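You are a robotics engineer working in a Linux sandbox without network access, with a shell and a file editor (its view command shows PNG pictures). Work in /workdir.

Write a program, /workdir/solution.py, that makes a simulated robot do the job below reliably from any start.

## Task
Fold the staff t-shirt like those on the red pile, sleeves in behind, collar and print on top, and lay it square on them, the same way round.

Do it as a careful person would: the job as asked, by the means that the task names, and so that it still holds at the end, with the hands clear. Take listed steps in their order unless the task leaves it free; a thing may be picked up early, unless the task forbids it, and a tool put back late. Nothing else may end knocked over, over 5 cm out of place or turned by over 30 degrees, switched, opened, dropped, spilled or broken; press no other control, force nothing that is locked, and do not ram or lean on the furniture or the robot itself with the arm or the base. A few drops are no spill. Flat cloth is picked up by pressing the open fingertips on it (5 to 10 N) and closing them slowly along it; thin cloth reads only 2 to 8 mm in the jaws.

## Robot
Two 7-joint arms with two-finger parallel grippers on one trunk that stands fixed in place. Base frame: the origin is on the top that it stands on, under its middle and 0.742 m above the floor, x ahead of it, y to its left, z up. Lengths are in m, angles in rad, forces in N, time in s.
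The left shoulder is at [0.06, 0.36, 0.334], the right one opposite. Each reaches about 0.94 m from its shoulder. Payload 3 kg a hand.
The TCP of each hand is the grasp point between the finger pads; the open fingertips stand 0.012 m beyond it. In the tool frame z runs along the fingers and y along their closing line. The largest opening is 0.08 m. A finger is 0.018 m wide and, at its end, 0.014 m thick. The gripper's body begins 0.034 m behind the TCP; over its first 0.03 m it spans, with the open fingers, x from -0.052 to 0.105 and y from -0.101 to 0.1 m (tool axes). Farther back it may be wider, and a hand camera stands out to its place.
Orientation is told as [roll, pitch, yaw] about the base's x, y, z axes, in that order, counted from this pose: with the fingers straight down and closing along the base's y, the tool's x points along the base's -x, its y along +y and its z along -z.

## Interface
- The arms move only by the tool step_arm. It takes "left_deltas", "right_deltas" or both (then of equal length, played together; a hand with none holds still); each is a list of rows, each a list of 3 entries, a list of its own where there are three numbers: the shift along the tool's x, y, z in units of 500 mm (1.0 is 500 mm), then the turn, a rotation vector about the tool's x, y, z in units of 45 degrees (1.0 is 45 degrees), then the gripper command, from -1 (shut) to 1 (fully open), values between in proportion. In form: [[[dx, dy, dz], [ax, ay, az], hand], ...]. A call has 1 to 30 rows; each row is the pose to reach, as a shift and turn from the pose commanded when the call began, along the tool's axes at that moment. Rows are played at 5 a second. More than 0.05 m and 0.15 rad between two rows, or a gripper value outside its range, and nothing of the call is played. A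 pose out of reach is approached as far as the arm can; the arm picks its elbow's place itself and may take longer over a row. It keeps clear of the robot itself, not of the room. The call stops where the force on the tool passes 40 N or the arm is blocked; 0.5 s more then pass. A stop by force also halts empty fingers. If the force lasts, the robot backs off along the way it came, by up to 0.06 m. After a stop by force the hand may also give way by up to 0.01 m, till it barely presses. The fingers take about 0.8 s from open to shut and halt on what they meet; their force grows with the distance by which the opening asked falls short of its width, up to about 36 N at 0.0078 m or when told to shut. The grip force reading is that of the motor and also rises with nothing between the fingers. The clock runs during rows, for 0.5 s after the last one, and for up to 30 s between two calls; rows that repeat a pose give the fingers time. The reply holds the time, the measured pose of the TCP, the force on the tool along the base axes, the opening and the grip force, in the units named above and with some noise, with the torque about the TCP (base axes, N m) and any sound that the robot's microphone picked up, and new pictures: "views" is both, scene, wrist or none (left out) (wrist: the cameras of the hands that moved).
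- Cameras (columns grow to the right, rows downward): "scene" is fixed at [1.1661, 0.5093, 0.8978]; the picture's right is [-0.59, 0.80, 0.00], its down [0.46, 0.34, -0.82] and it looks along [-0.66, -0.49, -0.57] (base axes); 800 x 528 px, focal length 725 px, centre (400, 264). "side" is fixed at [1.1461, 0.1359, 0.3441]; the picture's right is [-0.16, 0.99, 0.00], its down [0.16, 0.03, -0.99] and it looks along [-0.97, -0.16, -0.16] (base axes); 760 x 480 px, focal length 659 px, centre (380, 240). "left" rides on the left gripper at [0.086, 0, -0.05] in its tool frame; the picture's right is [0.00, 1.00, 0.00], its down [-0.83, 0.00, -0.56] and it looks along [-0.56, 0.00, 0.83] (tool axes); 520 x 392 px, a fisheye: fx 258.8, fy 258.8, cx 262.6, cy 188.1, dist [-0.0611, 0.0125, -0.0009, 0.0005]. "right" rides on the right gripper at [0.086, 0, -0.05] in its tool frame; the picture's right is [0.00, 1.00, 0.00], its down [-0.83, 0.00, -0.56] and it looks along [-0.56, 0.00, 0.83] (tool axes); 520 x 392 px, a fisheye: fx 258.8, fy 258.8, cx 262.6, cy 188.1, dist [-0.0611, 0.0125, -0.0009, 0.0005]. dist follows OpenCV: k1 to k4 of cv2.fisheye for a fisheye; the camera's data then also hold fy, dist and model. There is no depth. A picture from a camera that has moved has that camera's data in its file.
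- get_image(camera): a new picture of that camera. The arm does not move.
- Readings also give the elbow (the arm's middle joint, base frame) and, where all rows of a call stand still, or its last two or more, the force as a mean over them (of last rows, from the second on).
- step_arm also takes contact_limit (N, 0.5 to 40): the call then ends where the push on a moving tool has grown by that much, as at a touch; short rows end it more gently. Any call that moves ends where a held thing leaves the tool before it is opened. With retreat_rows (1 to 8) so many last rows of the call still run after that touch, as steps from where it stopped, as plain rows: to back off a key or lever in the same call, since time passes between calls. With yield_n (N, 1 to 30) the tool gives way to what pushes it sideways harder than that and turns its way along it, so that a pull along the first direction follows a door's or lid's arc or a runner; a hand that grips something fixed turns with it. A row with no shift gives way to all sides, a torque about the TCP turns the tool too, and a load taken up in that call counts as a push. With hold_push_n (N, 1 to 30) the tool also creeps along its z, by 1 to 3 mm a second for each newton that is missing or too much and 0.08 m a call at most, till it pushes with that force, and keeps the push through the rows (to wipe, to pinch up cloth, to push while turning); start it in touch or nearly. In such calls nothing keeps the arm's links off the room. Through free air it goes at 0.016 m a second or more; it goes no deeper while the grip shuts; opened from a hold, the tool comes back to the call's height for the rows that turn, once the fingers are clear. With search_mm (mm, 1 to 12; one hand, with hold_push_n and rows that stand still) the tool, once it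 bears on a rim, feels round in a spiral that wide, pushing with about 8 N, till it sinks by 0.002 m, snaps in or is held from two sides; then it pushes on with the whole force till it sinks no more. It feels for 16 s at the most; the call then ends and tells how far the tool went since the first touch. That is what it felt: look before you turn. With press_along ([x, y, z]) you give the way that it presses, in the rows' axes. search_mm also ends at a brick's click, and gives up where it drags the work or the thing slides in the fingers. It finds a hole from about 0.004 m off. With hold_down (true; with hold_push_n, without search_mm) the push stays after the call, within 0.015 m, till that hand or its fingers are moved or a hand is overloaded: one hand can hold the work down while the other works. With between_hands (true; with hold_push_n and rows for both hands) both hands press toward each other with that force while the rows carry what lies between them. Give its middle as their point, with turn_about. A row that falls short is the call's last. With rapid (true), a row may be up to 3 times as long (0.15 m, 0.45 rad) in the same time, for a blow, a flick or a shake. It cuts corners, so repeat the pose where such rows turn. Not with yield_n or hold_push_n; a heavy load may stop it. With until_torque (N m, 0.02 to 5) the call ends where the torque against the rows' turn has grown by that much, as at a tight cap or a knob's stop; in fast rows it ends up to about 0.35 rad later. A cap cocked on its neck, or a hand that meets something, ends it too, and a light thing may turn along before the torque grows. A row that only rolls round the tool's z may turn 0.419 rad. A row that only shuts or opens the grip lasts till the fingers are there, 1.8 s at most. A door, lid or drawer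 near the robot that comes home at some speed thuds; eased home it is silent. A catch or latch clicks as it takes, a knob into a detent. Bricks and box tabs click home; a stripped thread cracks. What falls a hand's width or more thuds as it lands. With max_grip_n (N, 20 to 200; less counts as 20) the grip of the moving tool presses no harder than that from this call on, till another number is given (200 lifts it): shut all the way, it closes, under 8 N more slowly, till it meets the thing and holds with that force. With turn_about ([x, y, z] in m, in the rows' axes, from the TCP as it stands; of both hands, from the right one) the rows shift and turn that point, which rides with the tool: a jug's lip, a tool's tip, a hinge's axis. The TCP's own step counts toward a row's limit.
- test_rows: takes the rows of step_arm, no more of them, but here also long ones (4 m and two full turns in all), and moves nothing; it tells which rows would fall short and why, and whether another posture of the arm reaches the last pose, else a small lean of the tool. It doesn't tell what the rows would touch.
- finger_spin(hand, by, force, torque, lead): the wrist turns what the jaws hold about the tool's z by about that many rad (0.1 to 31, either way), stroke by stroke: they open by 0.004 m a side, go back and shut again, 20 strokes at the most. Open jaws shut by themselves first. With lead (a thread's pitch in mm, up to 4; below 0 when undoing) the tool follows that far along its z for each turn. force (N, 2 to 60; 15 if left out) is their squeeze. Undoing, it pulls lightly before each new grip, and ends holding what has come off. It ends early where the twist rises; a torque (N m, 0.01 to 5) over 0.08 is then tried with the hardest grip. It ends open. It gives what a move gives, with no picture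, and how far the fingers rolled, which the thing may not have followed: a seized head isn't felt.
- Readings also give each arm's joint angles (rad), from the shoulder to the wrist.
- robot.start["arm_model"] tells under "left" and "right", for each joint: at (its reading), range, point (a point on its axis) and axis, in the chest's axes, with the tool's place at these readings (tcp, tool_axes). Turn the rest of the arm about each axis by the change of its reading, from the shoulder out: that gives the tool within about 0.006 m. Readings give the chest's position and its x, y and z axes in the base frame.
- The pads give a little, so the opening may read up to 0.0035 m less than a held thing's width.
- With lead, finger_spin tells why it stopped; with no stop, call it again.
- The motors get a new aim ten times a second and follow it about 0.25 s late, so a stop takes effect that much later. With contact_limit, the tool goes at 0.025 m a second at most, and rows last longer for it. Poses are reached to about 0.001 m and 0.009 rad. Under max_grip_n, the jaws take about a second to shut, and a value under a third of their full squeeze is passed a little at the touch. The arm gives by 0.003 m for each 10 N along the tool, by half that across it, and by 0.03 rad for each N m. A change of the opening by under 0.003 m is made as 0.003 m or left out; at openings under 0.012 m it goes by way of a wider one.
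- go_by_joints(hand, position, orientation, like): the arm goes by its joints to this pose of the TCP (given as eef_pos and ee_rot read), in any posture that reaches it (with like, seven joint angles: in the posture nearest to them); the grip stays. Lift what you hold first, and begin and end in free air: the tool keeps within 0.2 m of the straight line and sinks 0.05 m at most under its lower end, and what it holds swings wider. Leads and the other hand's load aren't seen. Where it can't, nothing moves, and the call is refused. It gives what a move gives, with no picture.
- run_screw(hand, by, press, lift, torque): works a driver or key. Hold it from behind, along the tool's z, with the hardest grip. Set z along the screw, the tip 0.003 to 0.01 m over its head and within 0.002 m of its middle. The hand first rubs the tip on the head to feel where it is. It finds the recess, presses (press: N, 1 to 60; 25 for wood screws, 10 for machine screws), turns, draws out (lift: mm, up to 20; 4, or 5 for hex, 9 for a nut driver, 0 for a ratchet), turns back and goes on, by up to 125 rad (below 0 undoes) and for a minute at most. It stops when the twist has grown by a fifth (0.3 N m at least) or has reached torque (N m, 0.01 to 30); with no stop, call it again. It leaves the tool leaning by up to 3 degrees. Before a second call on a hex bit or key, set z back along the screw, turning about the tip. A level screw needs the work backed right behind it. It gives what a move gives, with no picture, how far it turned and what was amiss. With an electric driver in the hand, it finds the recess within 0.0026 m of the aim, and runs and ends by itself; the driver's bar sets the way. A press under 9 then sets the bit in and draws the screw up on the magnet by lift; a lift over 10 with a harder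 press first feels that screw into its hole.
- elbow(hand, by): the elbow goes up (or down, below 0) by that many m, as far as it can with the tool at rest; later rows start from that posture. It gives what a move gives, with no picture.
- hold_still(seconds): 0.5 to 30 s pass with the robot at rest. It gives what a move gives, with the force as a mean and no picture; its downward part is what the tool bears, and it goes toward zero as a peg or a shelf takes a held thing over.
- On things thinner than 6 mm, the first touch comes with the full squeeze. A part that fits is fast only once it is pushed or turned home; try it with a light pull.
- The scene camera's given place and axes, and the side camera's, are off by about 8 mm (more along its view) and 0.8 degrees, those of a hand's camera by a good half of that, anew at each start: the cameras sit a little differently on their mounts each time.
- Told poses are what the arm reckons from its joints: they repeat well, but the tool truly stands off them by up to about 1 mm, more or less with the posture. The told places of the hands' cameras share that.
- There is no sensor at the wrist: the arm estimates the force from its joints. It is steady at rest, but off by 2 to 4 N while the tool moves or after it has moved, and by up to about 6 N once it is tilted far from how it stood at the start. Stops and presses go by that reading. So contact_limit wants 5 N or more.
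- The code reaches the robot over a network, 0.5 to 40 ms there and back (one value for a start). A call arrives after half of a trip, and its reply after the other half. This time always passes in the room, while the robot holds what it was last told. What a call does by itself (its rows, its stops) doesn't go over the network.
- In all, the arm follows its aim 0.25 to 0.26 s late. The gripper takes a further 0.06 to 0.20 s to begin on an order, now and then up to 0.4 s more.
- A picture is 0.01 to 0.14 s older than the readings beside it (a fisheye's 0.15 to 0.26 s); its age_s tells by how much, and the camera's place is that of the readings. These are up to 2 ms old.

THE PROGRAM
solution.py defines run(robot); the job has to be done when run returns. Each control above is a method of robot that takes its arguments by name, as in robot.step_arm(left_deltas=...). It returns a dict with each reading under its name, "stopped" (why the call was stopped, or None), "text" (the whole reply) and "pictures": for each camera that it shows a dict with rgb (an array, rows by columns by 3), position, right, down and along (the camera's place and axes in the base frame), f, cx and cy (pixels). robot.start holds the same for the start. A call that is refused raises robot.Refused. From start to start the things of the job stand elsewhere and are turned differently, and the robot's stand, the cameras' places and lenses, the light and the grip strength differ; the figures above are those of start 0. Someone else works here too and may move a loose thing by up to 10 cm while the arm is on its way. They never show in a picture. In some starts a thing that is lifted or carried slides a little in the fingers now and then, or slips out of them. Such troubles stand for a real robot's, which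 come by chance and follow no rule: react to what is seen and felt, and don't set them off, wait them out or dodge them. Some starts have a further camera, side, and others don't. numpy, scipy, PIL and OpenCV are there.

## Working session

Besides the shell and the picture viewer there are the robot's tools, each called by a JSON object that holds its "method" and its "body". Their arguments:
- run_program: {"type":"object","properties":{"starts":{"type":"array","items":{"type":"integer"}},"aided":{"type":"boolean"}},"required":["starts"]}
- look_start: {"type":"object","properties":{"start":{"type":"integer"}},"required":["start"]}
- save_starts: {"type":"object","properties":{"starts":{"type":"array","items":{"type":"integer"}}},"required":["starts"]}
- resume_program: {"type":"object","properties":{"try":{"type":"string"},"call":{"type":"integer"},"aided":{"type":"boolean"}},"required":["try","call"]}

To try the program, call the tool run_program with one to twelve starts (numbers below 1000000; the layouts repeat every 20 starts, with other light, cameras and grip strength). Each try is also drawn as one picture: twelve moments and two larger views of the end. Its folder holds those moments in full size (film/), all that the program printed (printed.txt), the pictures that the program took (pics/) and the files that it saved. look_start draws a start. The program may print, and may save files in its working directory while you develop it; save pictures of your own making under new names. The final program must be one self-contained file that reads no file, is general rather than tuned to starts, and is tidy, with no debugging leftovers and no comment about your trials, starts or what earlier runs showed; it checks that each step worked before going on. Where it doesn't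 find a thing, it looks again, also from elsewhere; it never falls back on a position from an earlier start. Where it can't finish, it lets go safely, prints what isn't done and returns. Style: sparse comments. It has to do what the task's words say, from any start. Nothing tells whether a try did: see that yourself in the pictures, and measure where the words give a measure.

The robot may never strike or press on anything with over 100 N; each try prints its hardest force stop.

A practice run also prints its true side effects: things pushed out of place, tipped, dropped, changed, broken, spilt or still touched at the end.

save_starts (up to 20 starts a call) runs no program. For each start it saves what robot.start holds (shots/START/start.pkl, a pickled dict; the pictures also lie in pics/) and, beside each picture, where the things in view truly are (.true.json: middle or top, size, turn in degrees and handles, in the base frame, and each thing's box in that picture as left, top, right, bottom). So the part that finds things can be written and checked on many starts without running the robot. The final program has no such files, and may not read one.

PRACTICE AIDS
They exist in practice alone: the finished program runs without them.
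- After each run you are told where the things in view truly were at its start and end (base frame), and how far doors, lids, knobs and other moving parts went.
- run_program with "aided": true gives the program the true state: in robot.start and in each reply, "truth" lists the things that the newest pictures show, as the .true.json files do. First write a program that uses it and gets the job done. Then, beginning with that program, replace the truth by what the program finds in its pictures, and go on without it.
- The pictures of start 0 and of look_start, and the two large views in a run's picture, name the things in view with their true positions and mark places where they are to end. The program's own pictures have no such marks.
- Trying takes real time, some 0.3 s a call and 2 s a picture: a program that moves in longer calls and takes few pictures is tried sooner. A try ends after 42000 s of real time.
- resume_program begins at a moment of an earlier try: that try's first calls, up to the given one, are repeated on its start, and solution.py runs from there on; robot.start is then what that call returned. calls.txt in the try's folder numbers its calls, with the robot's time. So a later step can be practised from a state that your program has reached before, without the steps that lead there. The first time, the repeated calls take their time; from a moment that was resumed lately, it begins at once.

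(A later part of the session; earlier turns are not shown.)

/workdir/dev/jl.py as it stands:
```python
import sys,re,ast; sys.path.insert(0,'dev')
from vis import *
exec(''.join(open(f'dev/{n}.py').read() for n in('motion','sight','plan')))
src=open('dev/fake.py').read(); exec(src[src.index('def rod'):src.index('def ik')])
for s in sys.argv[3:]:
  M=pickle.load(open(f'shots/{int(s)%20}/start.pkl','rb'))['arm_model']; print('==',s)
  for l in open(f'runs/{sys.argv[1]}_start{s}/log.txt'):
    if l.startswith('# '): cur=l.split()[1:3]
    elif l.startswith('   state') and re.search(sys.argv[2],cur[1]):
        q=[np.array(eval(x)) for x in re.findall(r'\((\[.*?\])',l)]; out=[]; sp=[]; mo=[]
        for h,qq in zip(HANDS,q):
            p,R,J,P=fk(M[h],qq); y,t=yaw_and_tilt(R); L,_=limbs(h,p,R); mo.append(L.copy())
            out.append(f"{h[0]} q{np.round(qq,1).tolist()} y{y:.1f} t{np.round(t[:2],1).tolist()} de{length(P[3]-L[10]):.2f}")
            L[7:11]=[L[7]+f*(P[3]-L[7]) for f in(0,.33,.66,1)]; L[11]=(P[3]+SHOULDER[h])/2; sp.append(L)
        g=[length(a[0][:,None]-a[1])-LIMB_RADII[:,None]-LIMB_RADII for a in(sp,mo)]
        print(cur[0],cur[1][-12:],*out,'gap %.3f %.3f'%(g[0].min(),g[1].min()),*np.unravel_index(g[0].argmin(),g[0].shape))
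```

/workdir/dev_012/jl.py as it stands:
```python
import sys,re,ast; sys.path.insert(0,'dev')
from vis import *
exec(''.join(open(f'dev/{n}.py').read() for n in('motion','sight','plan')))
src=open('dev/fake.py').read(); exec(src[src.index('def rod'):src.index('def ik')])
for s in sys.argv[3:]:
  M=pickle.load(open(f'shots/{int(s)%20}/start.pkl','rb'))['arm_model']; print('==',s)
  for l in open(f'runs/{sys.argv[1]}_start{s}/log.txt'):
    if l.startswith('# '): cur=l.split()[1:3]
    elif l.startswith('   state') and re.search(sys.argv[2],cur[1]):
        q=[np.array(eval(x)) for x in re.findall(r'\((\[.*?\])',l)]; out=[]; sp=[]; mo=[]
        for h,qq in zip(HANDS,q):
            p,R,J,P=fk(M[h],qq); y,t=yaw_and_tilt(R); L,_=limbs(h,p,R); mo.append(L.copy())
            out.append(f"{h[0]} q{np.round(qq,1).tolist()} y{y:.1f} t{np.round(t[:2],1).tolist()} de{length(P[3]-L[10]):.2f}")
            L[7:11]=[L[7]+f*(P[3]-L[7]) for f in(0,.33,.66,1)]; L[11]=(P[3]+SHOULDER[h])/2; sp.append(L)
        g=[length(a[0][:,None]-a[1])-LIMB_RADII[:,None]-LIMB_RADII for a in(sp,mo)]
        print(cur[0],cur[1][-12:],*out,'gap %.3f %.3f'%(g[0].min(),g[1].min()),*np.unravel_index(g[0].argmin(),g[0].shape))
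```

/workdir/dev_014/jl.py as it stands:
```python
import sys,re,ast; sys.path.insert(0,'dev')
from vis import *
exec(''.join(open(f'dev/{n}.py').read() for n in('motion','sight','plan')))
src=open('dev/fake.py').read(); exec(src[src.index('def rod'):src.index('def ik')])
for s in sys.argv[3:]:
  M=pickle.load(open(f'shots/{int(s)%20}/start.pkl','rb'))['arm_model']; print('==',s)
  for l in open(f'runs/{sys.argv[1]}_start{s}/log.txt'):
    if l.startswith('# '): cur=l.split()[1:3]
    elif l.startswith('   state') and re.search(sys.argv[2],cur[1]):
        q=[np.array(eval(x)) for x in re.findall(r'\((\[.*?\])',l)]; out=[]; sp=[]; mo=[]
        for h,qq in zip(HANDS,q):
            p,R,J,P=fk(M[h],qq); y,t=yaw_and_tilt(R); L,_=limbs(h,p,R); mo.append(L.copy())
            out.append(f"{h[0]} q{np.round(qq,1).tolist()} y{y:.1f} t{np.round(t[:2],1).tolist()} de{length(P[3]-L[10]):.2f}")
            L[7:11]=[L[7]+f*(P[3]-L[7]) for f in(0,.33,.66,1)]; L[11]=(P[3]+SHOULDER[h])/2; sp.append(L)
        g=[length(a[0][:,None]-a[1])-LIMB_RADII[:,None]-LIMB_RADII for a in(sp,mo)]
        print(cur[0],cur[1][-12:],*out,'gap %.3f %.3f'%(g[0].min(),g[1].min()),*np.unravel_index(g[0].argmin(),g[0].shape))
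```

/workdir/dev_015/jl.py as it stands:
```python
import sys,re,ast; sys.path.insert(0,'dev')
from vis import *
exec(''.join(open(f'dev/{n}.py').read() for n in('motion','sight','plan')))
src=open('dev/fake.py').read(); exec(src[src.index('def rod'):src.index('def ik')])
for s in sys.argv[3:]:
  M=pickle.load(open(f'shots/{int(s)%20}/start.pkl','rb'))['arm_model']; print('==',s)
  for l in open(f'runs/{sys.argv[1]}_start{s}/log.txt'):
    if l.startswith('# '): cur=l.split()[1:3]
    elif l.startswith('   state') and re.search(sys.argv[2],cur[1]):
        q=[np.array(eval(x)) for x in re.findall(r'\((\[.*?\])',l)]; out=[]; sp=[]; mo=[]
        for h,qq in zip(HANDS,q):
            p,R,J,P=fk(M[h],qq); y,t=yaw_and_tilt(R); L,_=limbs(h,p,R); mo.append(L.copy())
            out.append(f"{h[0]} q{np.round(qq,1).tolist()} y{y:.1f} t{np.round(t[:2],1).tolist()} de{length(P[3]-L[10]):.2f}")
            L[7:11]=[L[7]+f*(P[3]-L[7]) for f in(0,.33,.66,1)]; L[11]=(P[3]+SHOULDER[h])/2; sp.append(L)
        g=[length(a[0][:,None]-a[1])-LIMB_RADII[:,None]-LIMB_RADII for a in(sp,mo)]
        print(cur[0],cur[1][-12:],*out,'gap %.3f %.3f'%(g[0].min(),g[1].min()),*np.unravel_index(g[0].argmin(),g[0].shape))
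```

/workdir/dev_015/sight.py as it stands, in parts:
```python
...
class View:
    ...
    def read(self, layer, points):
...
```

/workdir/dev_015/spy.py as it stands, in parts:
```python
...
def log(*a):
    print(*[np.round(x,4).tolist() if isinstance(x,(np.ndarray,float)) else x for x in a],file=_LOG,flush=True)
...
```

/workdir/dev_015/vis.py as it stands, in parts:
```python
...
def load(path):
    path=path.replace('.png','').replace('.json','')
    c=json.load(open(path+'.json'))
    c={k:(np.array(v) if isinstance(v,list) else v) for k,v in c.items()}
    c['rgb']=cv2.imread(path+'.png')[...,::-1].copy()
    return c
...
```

View /workdir/v/a.jpg

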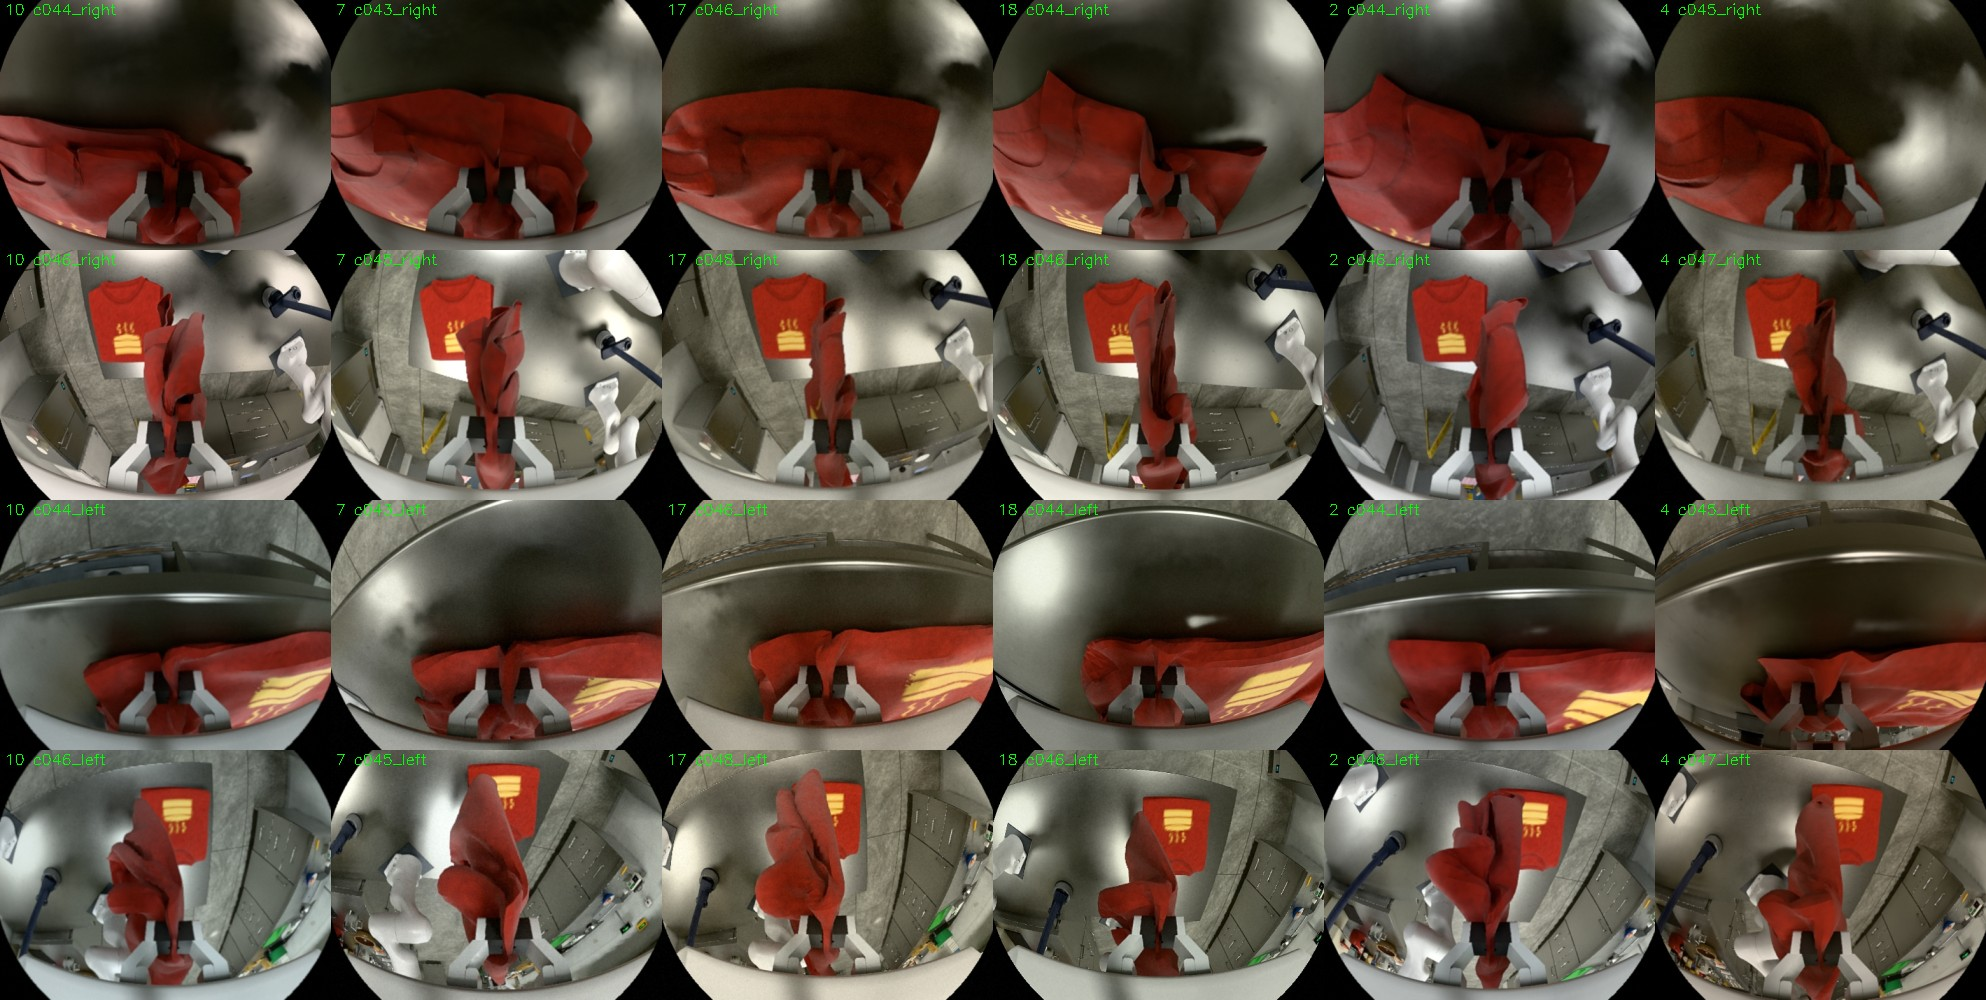

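```bash
cd /workdir && cat > dev/pin.py <<'E'
# pin.py runs...: each pinch's height over the table, force, width, and whether the hem came along
import sys,re,ast,glob,json,numpy as np
for run in sys.argv[1:]:
  for d in sorted(glob.glob(f'runs/{run}_start*')):
    s=int(d.split('start')[1]); L=open(d+'/log.txt').read().split('\n')
    z0=[t for t in json.load(open(f'shots/{s%20}/pics/000_scene.true.json'))['things'] if t['name'].startswith('folded')][0]['foot_top_z'][0]-.02
    calls=[]
    for i,l in enumerate(L):
        if l.startswith('# ') and L[i+1].startswith('   state'):
            F=[eval(x) for x in re.findall(r'\], (\[.*?\])\)',L[i+1])]
            t=ast.literal_eval(L[i+2][9:]) if L[i+2].startswith('   truth') else None
            calls.append((l.split()[2],{h:(eval(p),float(w)) for h,p,w in re.findall(r'([lr])(\[.*?\]) w([\d.]+)',l)},dict(zip('lr',F)),t,'stopped in' in l))
    out=[]
    for i,(fn,H,F,t,st) in enumerate(calls):
        if re.search('(crease|shoulders)/pinch',fn) and len(H)==2 and max(w for p,w in H.values())<.02:
            o=fn[5:9]
            for h in 'rl':
                j=max(k for k in range(i) if calls[k][4] and h in calls[k][1])
                o+=f' {h}: z{1000*(calls[j][1][h][0][2]-z0-.012):.0f}>{1000*(H[h][0][2]-z0-.012):.0f} F{calls[j-1][2][h][2]:.1f}>{calls[j][2][h][2]:.1f}>{F[h][2]:.1f} w{1000*H[h][1]:.1f}'
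            if 'crease' in fn:
                up=[c[3] for c in calls[i+1:i+4] if c[3]]
                if up: o+=' H1 %s'%('CAUGHT' if up[0]['own_corners'][1][2]>up[0]['neck'][2]-.02 or up[0]['own_corners'][0][2]>up[0]['neck'][2]-.02 else 'lost')
            out.append(o)
    if out: print(run,s,' | '.join(out))
E
python3 dev/pin.py 012 014 015; grep -n 'hold_push' -B8 -A6 dev/e6.py | head -60; grep -h 'push' runs/010_start*/log.txt | cut -c1-200 | head
```

```text
012 12 shou r: z4>4 F0.6>3.3>4.0 w4.0 l: z3>4 F0.1>2.1>1.3 w4.0 | crea r: z6>7 F0.3>2.8>3.6 w6.4 l: z7>7 F-1.7>1.0>2.7 w6.0 H1 CAUGHT
012 14 shou r: z5>5 F-1.4>-0.5>0.9 w3.9 l: z7>8 F0.3>3.7>2.7 w4.5 | crea r: z7>7 F-0.9>1.6>2.4 w4.5 l: z8>8 F2.0>2.5>3.0 w3.9 H1 lost
012 15 shou r: z5>6 F2.7>3.7>2.8 w3.2 l: z7>7 F-0.1>3.0>2.0 w3.5 | crea r: z7>8 F1.3>4.7>1.2 w7.0 l: z9>9 F1.2>3.6>3.8 w4.6 H1 CAUGHT
012 17 shou r: z6>6 F0.3>2.2>3.0 w4.4 l: z4>5 F2.9>4.7>5.1 w3.6 | crea r: z8>9 F-0.2>3.5>2.1 w4.9 l: z9>9 F2.5>4.9>4.4 w6.0 H1 CAUGHT
012 4 shou r: z5>5 F0.8>2.5>2.3 w3.6 l: z8>8 F0.7>2.9>0.1 w2.9 | crea r: z9>10 F1.4>4.8>5.2 w7.6 l: z7>7 F-0.9>2.7>4.0 w4.3 H1 CAUGHT
012 5 shou r: z10>9 F2.1>2.4>5.1 w3.5 l: z12>13 F4.2>6.6>4.3 w6.3 | crea r: z7>8 F2.0>4.2>4.1 w7.7 l: z6>6 F2.2>5.3>3.0 w4.5 H1 lost
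012 8 shou r: z3>4 F1.0>2.0>0.9 w3.8 l: z9>9 F1.2>3.3>1.6 w4.6 | crea r: z10>11 F1.8>3.5>1.5 w5.6 l: z10>11 F1.2>3.0>5.3 w4.6 H1 lost
014 1 shou r: z9>10 F1.6>2.4>3.8 w5.9 l: z4>5 F1.3>4.3>3.4 w4.0
014 17 shou r: z6>7 F-0.8>4.1>2.8 w3.6 l: z3>4 F2.1>5.2>4.3 w3.6 | crea r: z4>5 F0.1>2.9>1.5 w4.4 l: z6>6 F2.0>4.7>4.8 w4.9 H1 CAUGHT
014 18 shou r: z6>6 F-1.8>1.5>0.4 w3.8 l: z3>4 F1.1>4.8>3.8 w3.8 | crea r: z6>6 F-0.9>2.0>1.0 w4.6 l: z7>7 F1.7>4.6>4.3 w5.4 H1 CAUGHT
014 2 shou r: z6>7 F-1.6>1.9>-3.5 w3.7 l: z3>3 F1.9>4.1>4.7 w4.3 | crea r: z6>7 F-1.3>1.7>1.3 w5.3 l: z5>5 F1.8>3.8>4.1 w3.9 H1 CAUGHT
014 3 shou r: z6>7 F-0.1>1.6>1.2 w6.5 l: z7>7 F1.8>4.2>4.7 w2.7 | crea r: z6>7 F0.0>2.1>2.9 w7.2 l: z6>7 F2.0>3.4>4.4 w4.9 H1 CAUGHT
014 4 shou r: z7>8 F-0.7>2.3>2.2 w3.6 l: z4>4 F-0.2>1.9>3.8 w4.3 | crea r: z5>5 F-0.5>1.8>1.1 w4.0 l: z7>6 F0.7>1.2>2.2 w4.3 H1 lost
014 7 shou r: z5>6 F0.6>26.8>4.1 w3.4 l: z4>4 F0.2>1.3>2.7 w4.5 | crea r: z7>7 F0.2>2.7>3.3 w5.9 l: z6>6 F0.8>2.0>3.4 w4.5 H1 CAUGHT
015 0 shou r: z4>5 F0.6>2.5>1.5 w4.1 l: z3>3 F0.2>1.4>1.6 w4.1 | crea r: z12>13 F3.5>4.0>3.3 w7.8 l: z9>9 F-0.4>2.2>2.9 w3.7 H1 lost
015 1 shou r: z4>4 F1.9>2.6>2.2 w4.4 l: z7>7 F0.2>2.3>3.2 w3.3 | crea r: z7>7 F1.0>2.1>3.1 w9.2 l: z10>10 F2.8>4.1>4.7 w4.8 H1 lost
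015 10 shou r: z6>7 F-1.0>3.2>-0.1 w3.7 l: z4>4 F1.5>4.0>4.3 w3.8 | crea r: z8>9 F-1.0>2.2>3.6 w7.3 l: z7>7 F1.1>4.4>4.2 w6.0 H1 CAUGHT
015 11 shou r: z3>4 F0.9>2.8>1.8 w3.0 l: z4>4 F0.3>1.5>-0.4 w4.4 | crea r: z5>5 F1.6>2.8>2.4 w4.9 l: z8>8 F-2.0>0.6>0.1 w4.6 H1 lost
015 15 shou r: z4>4 F2.1>2.8>2.4 w3.2 l: z4>4 F0.5>2.2>1.8 w4.1 | crea r: z12>13 F3.5>4.3>1.4 w3.8 l: z9>10 F0.4>2.7>3.8 w7.2 H1 lost
015 17 shou r: z4>5 F-1.0>3.4>1.2 w3.4 l: z3>4 F1.5>6.3>3.7 w4.2 | crea r: z7>7 F0.4>2.7>1.1 w4.2 l: z7>7 F2.9>4.7>5.9 w7.0 H1 lost
015 18 shou r: z5>7 F-3.4>1.9>0.3 w4.1 l: z4>4 F1.6>3.9>3.2 w3.8 | crea r: z8>9 F-0.6>2.4>2.0 w6.5 l: z9>9 F2.5>5.2>4.4 w3.8 H1 CAUGHT
015 2 shou r: z5>6 F-0.3>31.7>0.4 w4.1 l: z3>3 F2.2>4.1>5.5 w3.6 | crea r: z7>7 F-1.2>0.9>0.8 w4.0 l: z5>5 F2.4>4.9>5.8 w5.0 H1 lost
015 3 shou r: z4>5 F-1.2>1.3>2.7 w4.6 l: z4>4 F2.2>3.3>4.1 w3.8 | crea r: z15>16 F5.4>5.7>3.8 w6.8 l: z8>8 F1.6>3.0>3.7 w7.6 H1 lost
015 4 shou r: z6>6 F0.9>0.0>2.4 w2.9 l: z4>4 F0.0>0.8>3.5 w4.0 | crea r: z7>8 F0.5>3.2>3.3 w6.5 l: z9>9 F-0.2>2.4>2.7 w4.3 H1 CAUGHT
015 7 shou r: z5>5 F1.6>2.2>0.1 w2.5 l: z4>5 F0.5>1.5>0.7 w4.2 | crea r: z6>7 F1.7>3.4>3.5 w7.0 l: z8>9 F2.7>3.0>3.1 w6.4 H1 CAUGHT
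62-        chosen = best_pair(options, self.pile, self.arms.aim)
63-        turns = {h: options[h][1][i] for h, i in chosen.items()}
64-        spots = {h: grips[h][0] - 0.006 * turns[h][:, 2] * LEVEL for h in grips}
65-        above = {h: (spots[h] + 0.12 * UP, grips[h][1] + twist[i], tilt[i] * turns[h][:, 1]) for h, i in chosen.items()}
66-        log('pinch',{h:(np.round(spots[h],3).tolist(),round(above[h][1],2),round(tilt[i],2),round(float(strain(h,options[h][0],turns[h],self.pile)),3)) for h,i in chosen.items()})
67-        self.go(*self.route(above), {h: (spots[h] + 0.06 * UP, turns[h], opening) for h in grips},
68-                {"step": 0.012, **{h: (spots[h] + 0.028 * UP,) for h in grips}}, **FAST)
69-        if push:
70:            self.go({"rows": 6, **{h: () for h in grips}}, {h: (None, None, 0.0) for h in grips}, hold_push_n=push,views='both')
71-            for h in grips:
72-                self.arms.aim[h] = (*self.arms.measured(h), 0.0)
73-        else:
74-            for h in grips:
75-                self.arms.move({h: (spots[h] - 0.012 * UP,)}, step=0.004, contact_limit=5)
76-            self.go({h: (None, None, 0.0) for h in grips},views='both')
0 1 {'k': 0.2, 'so': 0.03, 'push': None, 'ro': 0.05, 'rpush': 8}
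12 1 {'k': 0.2, 'so': 0.03, 'push': 6, 'ro': 0.05, 'rpush': 8}
13 -1 {'k': 0.23, 'so': 0.04, 'push': 6, 'ro': 0.04, 'rpush': 8}
14 1 {'k': 0.2, 'so': 0.04, 'push': 6, 'ro': 0.04, 'rpush': 8}
    self.pinch({h: (p, yaw) for h, p in grips.items()}, VAR['so'], slack=0.5, push=VAR['push'])
17 1 {'k': 0.17, 'so': 0.03, 'push': None, 'ro': 0.05, 'rpush': None}
    self.pinch({h: (p, yaw) for h, p in grips.items()}, VAR['so'], slack=0.5, push=VAR['push'])
18 1 {'k': 0.17, 'so': 0.04, 'push': None, 'ro': 0.06, 'rpush': None}
19 -1 {'k': 0.2, 'so': 0.04, 'push': None, 'ro': 0.05, 'rpush': None}
3 1 {'k': 0.23, 'so': 0.03, 'push': None, 'ro': 0.05, 'rpush': 8}
```

```bash
cd /workdir && for s in 0 12 13 14 3; do echo == $s; grep -v truth runs/010_start$s/log.txt | grep -A3 'pinch t' | tail -12 | sed 's/(\[[^]]*\], /(/g' | cut -c1-330; done; grep -A1 'shoulders/pinch' runs/015_start2/log.txt | head -5 | cut -c1-700
```

```text
== 0
# 4 lift_by_tip/pinch t 11.9 l[0.259, 0.094, 0.028] w0.0599   
   state ([0.7, 0.9, -0.4]) ([-1.1, 0.0, -0.9]) real 62.9
# 5 lift_by_tip/pinch t 13.7 l[0.26, 0.095, 0.01] w0.0599  stopped in row 6 (left hand): the force on the tool changed by as much as was asked; the commanded pose now lies on the row's line, as far along as the tool got 
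   state ([0.0, 0.4, 0.9]) ([-0.9, 0.3, -1.1]) real 100.4
# 6 lift_by_tip/pinch t 15.1 l[0.26, 0.095, 0.011] w0.0 ['scene', 'left']  
   state ([0.0, 0.3, -0.1]) ([-1.1, 0.2, -1.0]) real 82.5
Traceback (most recent call last):
  File "solution.py", line 677, in run
== 12
   state ([-1.0, 0.0, 0.4]) ([-0.6, 0.7, -0.3]) real 77.8
# 6 lift_by_tip/pinch t 15.2 l[0.209, -0.018, 0.009] w0.0044 ['scene', 'left']  
   state ([-2.1, 1.1, -0.8]) ([-0.4, 0.6, -0.2]) real 120.7
# 7 lift_by_tip t 20.2 l[0.379, 0.006, 1.04] w0.004   
   state ([1.6, 0.4, -5.3]) ([-0.9, -0.5, -0.2]) real 257.7
--
# 20 take_shoulders/pinch t 54.4 l[0.467, 0.08, 0.019] w0.0304 r[0.417, -0.273, 0.06] w0.03   
   state ([-0.5, -0.4, -1.5]) ([0.8, 0.1, 1.1]) real 19.2
# 21 take_shoulders/pinch t 61.1 l[0.468, 0.08, 0.011] w0.0032 r[0.418, -0.274, 0.056] w0.004 ['scene', 'right', 'left']  
   state ([-2.0, -0.3, 5.0]) ([0.4, 0.4, 5.7]) real 107.7
halve [0.35, -0.22, -0.0081] 65.0 0.1744 0.6284
# 22 halve t 65.8 l[0.244, -0.039, 0.677] w0.0032 r[0.558, -0.183, 0.679] w0.0036   
== 13
== 14
   state ([-0.3, 2.0, 2.0]) ([0.2, 1.4, -2.3]) real 85.9
# 6 lift_by_tip/pinch t 16.3 l[0.217, -0.02, 0.01] w0.0045 ['scene', 'left']  
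   state ([-0.9, 2.0, 2.7]) ([0.3, 1.3, -2.3]) real 125.5
# 7 lift_by_tip t 21.1 l[0.378, 0.004, 1.041] w0.0042   
   state ([-0.9, -0.6, -3.4]) ([-0.5, 3.6, -1.6]) real 237.8
--
# 20 take_shoulders/pinch t 53.8 l[0.35, 0.172, 0.02] w0.04 r[0.349, -0.234, 0.021] w0.04   
   state ([-0.6, 2.4, 0.5]) ([1.1, 1.7, 3.4]) real 22.5
# 21 take_shoulders/pinch t 56.5 l[0.35, 0.172, 0.008] w0.0 r[0.349, -0.234, 0.018] w0.0042 ['scene', 'right', 'left']  
   state ([-0.5, 3.7, 5.0]) ([0.4, 3.3, 3.4]) real 53.9
Traceback (most recent call last):
  File "solution.py", line 677, in run
== 3
# 4 lift_by_tip/pinch t 10.4 l[0.487, -0.05, 0.028] w0.06   
   state ([0.4, 1.0, 1.8]) ([-1.1, -1.0, 0.0]) real 44.6
# 5 lift_by_tip/pinch t 12.3 l[0.487, -0.05, 0.007] w0.06  stopped in row 7 (left hand): the force on the tool changed by as much as was asked; the commanded pose now lies on the row's line, as far along as the tool got 
   state ([0.6, 1.4, 1.3]) ([-1.1, -0.9, 0.0]) real 94.7
# 6 lift_by_tip/pinch t 13.7 l[0.487, -0.05, 0.008] w0.0 ['scene', 'left']  
   state ([1.3, 0.8, 1.4]) ([-1.1, -0.9, 0.0]) real 79.4
Traceback (most recent call last):
  File "solution.py", line 677, in run
# 21 take_shoulders/pinch t 58.6 r[0.279, -0.282, 0.026] w0.0498   
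   state ([0.513, 0.307, -0.021, 2.69, 0.07, 0.147, -0.974], [-0.1, 2.1, 2.5]) ([0.264, 0.195, 0.054, 2.882, 0.075, 0.543, 0.024], [1.9, 1.0, -0.3]) real 126.5
--
# 22 take_shoulders/pinch t 59.9 r[0.281, -0.281, 0.016] w0.0498  stopped in row 4 (right hand): the force on the tool changed by as much as was asked; the commanded pose now lies on the row's line, as far along as the tool got 
   state ([0.515, 0.304, -0.021, 2.69, 0.068, 0.15, -0.972], [-0.4, 1.9, 2.4]) ([0.312, 0.241, 0.014, 2.868, 0.098, 0.51, 0.01], [1.8, -0.1, 31.7]) real 56.6
```

```bash
cd /workdir && python3 dev/jl.py 015 'crease|lay_on' 3 1 | cut -c1-220; grep -h 'out of reach' runs/01[245]_start*/log.txt | grep '^#' | cut -c1-420
```

```text
== 3
42 crease/pinch l q[1.3, 0.2, -0.5, 1.7, 0.1, 1.8, -0.1] y-0.9 t[0.4, 0.3] de0.03 r q[0.6, 0.5, 0.5, 2.5, -1.0, 0.3, 1.5] y0.5 t[0.0, -0.0] de0.10 gap 0.066 0.123 0 9
43 crease/pinch l q[1.3, 0.2, -0.5, 1.7, 0.1, 1.8, -0.1] y-0.9 t[0.4, 0.3] de0.03 r q[0.6, 0.5, 0.5, 2.5, -1.0, 0.3, 1.5] y0.5 t[0.0, -0.0] de0.10 gap 0.067 0.124 0 9
44 crease/pinch l q[0.9, 0.4, -0.4, 2.6, 0.9, 0.5, -2.9] y-2.6 t[-0.1, 0.2] de0.07 r q[0.6, 0.5, 0.5, 2.5, -1.0, 0.3, 1.5] y0.5 t[0.0, -0.0] de0.10 gap 0.088 0.088 7 5
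45 crease/pinch l q[0.9, 0.4, -0.3, 2.6, 0.9, 0.5, -2.9] y-2.6 t[-0.1, 0.2] de0.07 r q[0.6, 0.5, 0.5, 2.5, -1.0, 0.3, 1.5] y0.5 t[0.0, -0.0] de0.10 gap 0.088 0.088 7 5
46 crease/pinch l q[0.9, 0.4, -0.3, 2.6, 0.9, 0.5, -2.9] y-2.6 t[-0.1, 0.2] de0.07 r q[0.6, 0.5, 0.5, 2.5, -1.0, 0.3, 1.5] y0.5 t[0.0, -0.0] de0.10 gap 0.087 0.087 7 5
47 lay_on_pile l q[1.4, -0.1, -0.7, 2.2, -0.1, 1.1, -1.9] y-2.6 t[0.0, 0.0] de0.03 r q[0.7, -0.7, 0.2, 2.8, 0.2, 0.9, 0.3] y0.5 t[0.2, -0.1] de0.04 gap 0.087 0.087 7 5
48 lay_on_pile l q[1.3, 0.3, -0.6, 1.2, 0.3, 1.5, -2.5] y-3.2 t[-0.2, -0.1] de0.03 r q[0.6, -0.9, 0.0, 2.3, 0.3, 1.3, 0.6] y-0.0 t[0.5, -0.2] de0.00 gap 0.056 0.065 8 2
49 lay_on_pile l q[1.3, 0.4, -0.6, 1.1, 0.5, 1.3, -2.5] y-3.2 t[-0.4, -0.1] de0.04 r q[0.5, -1.1, 0.1, 2.4, -0.0, 1.4, 0.6] y-0.0 t[0.1, -0.4] de0.11 gap 0.072 0.083 8 2
50 lay_on_pile l q[1.3, 0.9, -0.4, 1.1, 0.7, 0.3, -2.5] y-3.2 t[-0.8, -0.4] de0.05 r q[0.2, -1.4, -0.9, 2.9, -0.2, 1.3, 0.0] y-0.0 t[0.6, -0.2] de0.37 gap 0.085 0.085 7 2
51 lay_on_pile l q[1.2, 0.8, -0.3, 1.4, 0.8, 0.6, -2.7] y-3.2 t[-0.5, -0.1] de0.05 r q[1.2, -1.5, -1.1, 3.0, -1.1, 1.6, 1.1] y-0.0 t[-0.1, -0.0] de0.36 gap 0.063 0.063 7 2
== 1
42 crease/pinch l q[0.7, 0.0, -0.0, 1.9, 0.0, 1.7, -0.0] y-0.7 t[0.3, 0.4] de0.00 r q[-1.3, -0.8, 2.6, 1.9, 0.5, 0.5, 1.0] y-0.0 t[0.0, -0.2] de0.11 gap 0.152 0.131 11 6
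43 crease/pinch l q[0.7, 0.0, -0.0, 1.9, 0.0, 1.7, -0.0] y-0.7 t[0.3, 0.4] de0.00 r q[-1.3, -0.8, 2.6, 1.9, 0.5, 0.5, 1.0] y-0.0 t[-0.0, -0.2] de0.11 gap 0.160 0.130 11 6
44 crease/pinch l q[0.4, 0.5, -0.1, 2.3, 0.2, 0.6, -3.1] y-3.2 t[0.0, 0.3] de0.02 r q[-1.3, -0.8, 2.6, 1.9, 0.5, 0.5, 1.0] y-0.0 t[-0.0, -0.2] de0.11 gap 0.070 0.074 8 6
45 crease/pinch l q[0.4, 0.5, -0.1, 2.3, 0.2, 0.6, -3.1] y-3.2 t[-0.0, 0.3] de0.02 r q[-1.3, -0.8, 2.6, 1.9, 0.5, 0.5, 1.0] y-0.0 t[-0.0, -0.2] de0.11 gap 0.068 0.071 8 6
46 crease/pinch l q[0.4, 0.5, -0.1, 2.3, 0.2, 0.6, -3.1] y-3.2 t[0.0, 0.3] de0.02 r q[-1.3, -0.8, 2.6, 1.9, 0.5, 0.5, 1.0] y-0.0 t[-0.0, -0.2] de0.11 gap 0.067 0.070 8 6
47 lay_on_pile l q[0.6, -0.1, -0.0, 2.2, 0.0, 1.1, -2.6] y-3.2 t[0.0, 0.0] de0.00 r q[0.2, -0.7, 1.1, 2.6, 0.4, 0.6, 0.9] y-0.0 t[0.2, -0.5] de0.19 gap 0.085 0.085 8 5
48 lay_on_pile l q[0.7, 0.2, 0.0, 1.2, 0.1, 1.6, -2.6] y-3.3 t[-0.2, 0.0] de0.00 r q[0.6, -0.9, 0.3, 2.6, 0.8, 0.6, 0.5] y-0.1 t[0.9, -0.5] de0.08 gap 0.063 0.063 8 2
49 lay_on_pile l q[0.8, 0.3, 0.0, 1.2, 0.1, 1.4, -2.5] y-3.3 t[-0.2, -0.1] de0.00 r q[0.5, -1.1, 0.1, 2.6, 0.5, 1.1, 0.6] y-0.2 t[0.6, -0.3] de0.03 gap 0.063 0.063 7 2
50 lay_on_pile l q[1.0, 0.7, 0.1, 1.1, 0.2, 0.8, -2.4] y-3.3 t[-0.5, -0.1] de0.00 r q[0.2, -1.1, -0.8, 2.9, 0.3, 1.5, 0.0] y-0.1 t[1.0, 0.2] de0.26 gap 0.066 0.066 7 2
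51 lay_on_pile l q[0.4, 0.7, 0.4, 2.0, 0.6, 0.4, -3.2] y-3.3 t[-0.5, 0.2] de0.04 r q[1.0, 0.2, -0.0, 2.6, -1.0, 0.6, 2.1] y-0.2 t[-0.3, -0.4] de0.02 gap 0.088 0.084 7 4
52 lay_on_pile l q[0.4, 0.7, 0.4, 2.0, 0.6, 0.4, -3.2] y-3.3 t[-0.5, 0.2] de0.04 r q[1.0, 0.2, -0.0, 2.6, -1.0, 0.6, 2.1] y-0.2 t[-0.3, -0.4] de0.02 gap 0.088 0.085 7 4
53 lay_on_pile l q[0.3, 0.5, 0.4, 2.0, 0.6, 0.5, -3.2] y-3.3 t[-0.5, 0.2] de0.03 r q[1.1, 0.1, 0.1, 2.6, -0.8, 0.8, 1.9] y-0.1 t[-0.3, -0.4] de0.02 gap 0.118 0.110 8 5
# 21 look/raise_elbows t 60.3 l[0.419, 0.602, 0.358] w0.08   ['left hand out of reach, approached as far as the arm can: row 1']
# 39 lay_on_pile/raise_elbows t 116.5 r[0.436, -0.236, 0.572] w0.0064   ['right hand out of reach, approached as far as the arm can: row 1']
# 46 look/raise_elbows t 132.8 l[0.419, 0.6, 0.359] w0.0796   ['left hand out of reach, approached as far as the arm can: row 1']
# 16 spread/raise_elbows t 50.7 l[0.149, 0.699, 0.688] w0.0034   ['left hand out of reach, approached as far as the arm can: row 1']
# 17 spread/raise_elbows t 52.2 r[0.223, 0.153, 0.289] w0.0048   ['right hand out of reach, approached as far as the arm can: row 1']
# 16 spread/raise_elbows t 46.6 l[0.117, 0.242, 0.292] w0.0042   ['left hand out of reach, approached as far as the arm can: row 1']
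# 16 spread/raise_elbows t 46.6 l[0.129, 0.612, 0.291] w0.0043   ['left hand out of reach, approached as far as the arm can: row 1']
# 22 look/raise_elbows t 60.8 l[0.322, 0.363, 0.368] w0.08   ['left hand out of reach, approached as far as the arm can: row 1']
# 23 look/raise_elbows t 62.2 r[0.42, -0.6, 0.36] w0.08   ['right hand out of reach, approached as far as the arm can: row 1']
# 35 look/raise_elbows t 102.6 r[0.419, -0.601, 0.358] w0.08   ['right hand out of reach, approached as far as the arm can: row 1']
# 16 spread/raise_elbows t 50.5 l[0.099, 0.172, 0.296] w0.0056   ['left hand out of reach, approached as far as the arm can: row 1']
# 17 spread/raise_elbows t 47.9 l[0.078, 0.142, 0.289] w0.0044   ['left hand out of reach, approached as far as the arm can: row 1']
# 34 look/raise_elbows t 96.6 l[0.42, 0.6, 0.36] w0.0798   ['left hand out of reach, approached as far as the arm can: row 1']
# 16 spread/raise_elbows t 45.0 l[0.099, 0.181, 0.295] w0.0043   ['left hand out of reach, approached as far as the arm can: row 1']
# 39 lay_on_pile/raise_elbows t 112.1 r[0.356, -0.331, 0.575] w0.0072   ['right hand out of reach, approached as far as the arm can: row 1']
# 46 look/raise_elbows t 129.2 l[0.42, 0.6, 0.361] w0.0799   ['left hand out of reach, approached as far as the arm can: row 1']
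# 16 spread/raise_elbows t 55.0 l[0.108, 0.212, 0.289] w0.005   ['left hand out of reach, approached as far as the arm can: row 1']
# 16 spread/raise_elbows t 48.5 l[0.093, 0.658, 0.688] w0.0033   ['left hand out of reach, approached as far as the arm can: row 1']
# 17 spread/raise_elbows t 49.8 r[0.164, 0.154, 0.289] w0.0056   ['right hand out of reach, approached as far as the arm can: row 1']
# 16 spread/raise_elbows t 45.4 l[0.11, 0.169, 0.297] w0.0036   ['left hand out of reach, approached as far as the arm can: row 1']
# 16 spread/raise_elbows t 50.7 l[0.174, 0.594, 0.289] w0.0042   ['left hand out of reach, approached as far as the arm can: row 1']
# 22 look/raise_elbows t 66.8 l[0.321, 0.315, 0.364] w0.0794   ['left hand out of reach, approached as far as the arm can: row 1']
# 42 lay_on_pile t 128.9 l[0.542, -0.318, 0.201] w0.0042 r[0.285, -0.323, 0.208] w0.0053 ['scene', 'right', 'left']  ['right hand out of reach, approached as far as the arm can: row 10 (row 10: the arm would meet the other arm; short by 0.012 m and 0.105 rad)']
# 16 spread/raise_elbows t 52.8 r[0.48, 0.178, 0.307] w0.0044   ['right hand out of reach, approached as far as the arm can: row 1']
# 24 take_shoulders/pinch t 71.9 r[0.259, 0.196, 0.146] w0.0496   ['right hand out of reach, approached as far as the arm can: row 9 (row 9: the arm would meet the other arm; short by 0.012 m and 0.192 rad)']
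# 26 halve t 79.8 l[0.332, 0.546, 0.26] w0.004 r[0.142, 0.242, 0.222] w0.0055   ['right hand out of reach, approached as far as the arm can: row 5 (row 5: the arm would meet the other arm; short by 0.045 m and 0.175 rad)']
# 16 spread/raise_elbows t 48.7 r[0.274, -0.518, 0.637] w0.0034   ['right hand out of reach, approached as far as the arm can: row 1']
# 16 spread/raise_elbows t 48.5 r[0.48, 0.18, 0.303] w0.0044   ['right hand out of reach, approached as far as the arm can: row 1']
# 24 take_shoulders/pinch t 67.9 r[0.26, 0.202, 0.142] w0.0502   ['right hand out of reach, approached as far as the arm can: row 9 (row 9: the arm would meet the other arm; short by 0.004 m and 0.07 rad)']
# 23 take_shoulders/pinch t 71.3 r[0.249, 0.192, 0.139] w0.0503   ['right hand out of reach, approached as far as the arm can: row 9 (row 9: the arm would meet the other arm; short by 0.003 m and 0.052 rad)']
# 6 lift_by_tip/pinch t 22.4 r[0.247, 0.233, 0.341] w0.08   ['right hand out of reach, approached as far as the arm can: row 1 (row 1: the arm would meet the other arm; short by 0.031 m and 0.227 rad)']
# 17 spread/raise_elbows t 51.6 l[0.142, 0.121, 0.306] w0.0047   ['left hand out of reach, approached as far as the arm can: row 1']
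# 18 spread/raise_elbows t 52.9 r[0.299, -0.464, 0.635] w0.0034   ['right hand out of reach, approached as far as the arm can: row 1']
# 49 look/raise_elbows t 138.3 l[0.361, 0.69, 0.36] w0.0796   ['left hand out of reach, approached as far as the arm can: row 1']
# 16 spread/raise_elbows t 46.5 r[0.272, -0.516, 0.638] w0.0027   ['right hand out of reach, approached as far as the arm can: row 1']
# 47 look/raise_elbows t 134.2 l[0.36, 0.692, 0.358] w0.0798   ['left hand out of reach, approached as far as the arm can: row 1']
# 16 spread/raise_elbows t 45.1 l[0.246, 0.522, 0.303] w0.0053   ['left hand out of reach, approached as far as the arm can: row 1']
# 34 look/raise_elbows t 100.5 r[0.36, -0.69, 0.359] w0.0802   ['right hand out of reach, approached as far as the arm can: row 1']
# 42 lay_on_pile/raise_elbows t 122.8 r[0.266, -0.1, 0.572] w0.0068   ['right hand out of reach, approached as far as the arm can: row 1']
# 45 lay_on_pile t 131.3 l[0.515, -0.3, 0.205] w0.0049 r[0.259, -0.295, 0.214] w0.0068 ['scene', 'right', 'left']  ['right hand out of reach, approached as far as the arm can: row 11 (row 11: the arm would meet the other arm; short by 0.007 m and 0.087 rad)']
# 16 spread/raise_elbows t 48.4 l[0.14, 0.12, 0.305] w0.0043   ['left hand out of reach, approached as far as the arm can: row 1']
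# 41 lay_on_pile/raise_elbows t 119.4 r[0.312, -0.322, 0.576] w0.004   ['right hand out of reach, approached as far as the arm can: row 1']
# 48 look/raise_elbows t 137.3 l[0.362, 0.691, 0.358] w0.0799   ['left hand out of reach, approached as far as the arm can: row 1']
# 17 spread/raise_elbows t 55.9 r[0.095, -0.115, 0.657] w0.0033   ['right hand out of reach, approached as far as the arm can: row 1']
# 41 look/raise_elbows t 127.2 r[0.36, -0.69, 0.361] w0.0795   ['right hand out of reach, approached as far as the arm can: row 1']
# 49 lay_on_pile/raise_elbows t 152.7 r[0.304, -0.002, 0.575] w0.0078   ['right hand out of reach, approached as far as the arm can: row 1']
# 16 spread/raise_elbows t 44.5 l[0.274, 0.527, 0.303] w0.0048   ['left hand out of reach, approached as far as the arm can: row 1']
# 36 halve/raise_elbows t 98.2 l[0.225, 0.248, 0.665] w0.0033   ['left hand out of reach, approached as far as the arm can: row 1']
# 16 spread/raise_elbows t 43.8 r[0.279, -0.551, 0.655] w0.0035   ['right hand out of reach, approached as far as the arm can: row 1']
# 53 look/raise_elbows t 151.7 l[0.36, 0.691, 0.36] w0.08   ['left hand out of reach, approached as far as the arm can: row 1']
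# 16 spread/raise_elbows t 50.8 r[0.098, -0.114, 0.656] w0.0049   ['right hand out of reach, approached as far as the arm can: row 1']
# 40 look/raise_elbows t 118.3 r[0.36, -0.69, 0.36] w0.08   ['right hand out of reach, approached as far as the arm can: row 1']
# 54 look/raise_elbows t 160.8 l[0.362, 0.69, 0.359] w0.0796   ['left hand out of reach, approached as far as the arm can: row 1']
# 16 spread/raise_elbows t 49.2 l[0.226, 0.546, 0.303] w0.0044   ['left hand out of reach, approached as far as the arm can: row 1']
# 16 spread/raise_elbows t 45.4 l[0.264, 0.506, 0.302] w0.0043   ['left hand out of reach, approached as far as the arm can: row 1']
# 36 halve/raise_elbows t 100.4 l[0.191, 0.139, 0.671] w0.0032   ['left hand out of reach, approached as far as the arm can: row 1']
# 49 lay_on_pile/raise_elbows t 140.6 r[0.195, -0.028, 0.574] w0.0035   ['right hand out of reach, approached as far as the arm can: row 1']
# 17 spread/raise_elbows t 54.2 l[0.151, 0.111, 0.301] w0.0047   ['left hand out of reach, approached as far as the arm can: row 1']
# 18 spread/raise_elbows t 55.5 r[0.317, -0.511, 0.652] w0.0034   ['right hand out of reach, approached as far as the arm can: row 1']
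# 39 look/raise_elbows t 111.8 r[0.36, -0.69, 0.36] w0.0797   ['right hand out of reach, approached as far as the arm can: row 1']
# 16 spread/raise_elbows t 44.7 r[0.278, -0.552, 0.657] w0.003   ['right hand out of reach, approached as far as the arm can: row 1']
# 53 look/raise_elbows t 153.1 l[0.357, 0.69, 0.359] w0.0795   ['left hand out of reach, approached as far as the arm can: row 1']
# 16 spread/raise_elbows t 44.5 l[0.265, 0.506, 0.303] w0.0065   ['left hand out of reach, approached as far as the arm can: row 1']
# 20 look/photograph t 55.4 r[0.328, 0.204, 0.378] w0.0802 ['scene', 'right']  ['right hand out of reach, approached as far as the arm can: row 12 (row 12: the arm would meet the other arm; short by 0.008 m and 0.017 rad)']
# 36 halve/raise_elbows t 101.0 l[0.167, 0.063, 0.673] w0.003   ['left hand out of reach, approached as far as the arm can: row 1']
# 41 look/raise_elbows t 118.7 r[0.359, -0.69, 0.358] w0.0798   ['right hand out of reach, approached as far as the arm can: row 1']
# 51 lay_on_pile t 149.6 l[0.511, -0.301, 0.211] w0.0072 r[0.293, -0.298, 0.215] w0.0057 ['scene', 'right', 'left']  ["right hand out of reach, approached as far as the arm can: row 12 (row 12: the arm would meet the robot's body; short by 0.005 m and 0.07 rad)"]
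# 16 spread/raise_elbows t 50.1 l[0.139, 0.121, 0.305] w0.0043   ['left hand out of reach, approached as far as the arm can: row 1']
# 40 look/raise_elbows t 117.9 l[0.359, 0.691, 0.359] w0.0796   ['left hand out of reach, approached as far as the arm can: row 1']
# 48 lay_on_pile/raise_elbows t 138.3 r[0.32, -0.313, 0.575] w0.0061   ['right hand out of reach, approached as far as the arm can: row 1']
# 55 look/raise_elbows t 156.1 l[0.36, 0.691, 0.359] w0.0796   ['left hand out of reach, approached as far as the arm can: row 1']
# 46 lay_on_pile/raise_elbows t 133.6 r[0.388, -0.378, 0.578] w0.0067   ['right hand out of reach, approached as far as the arm can: row 1']
```

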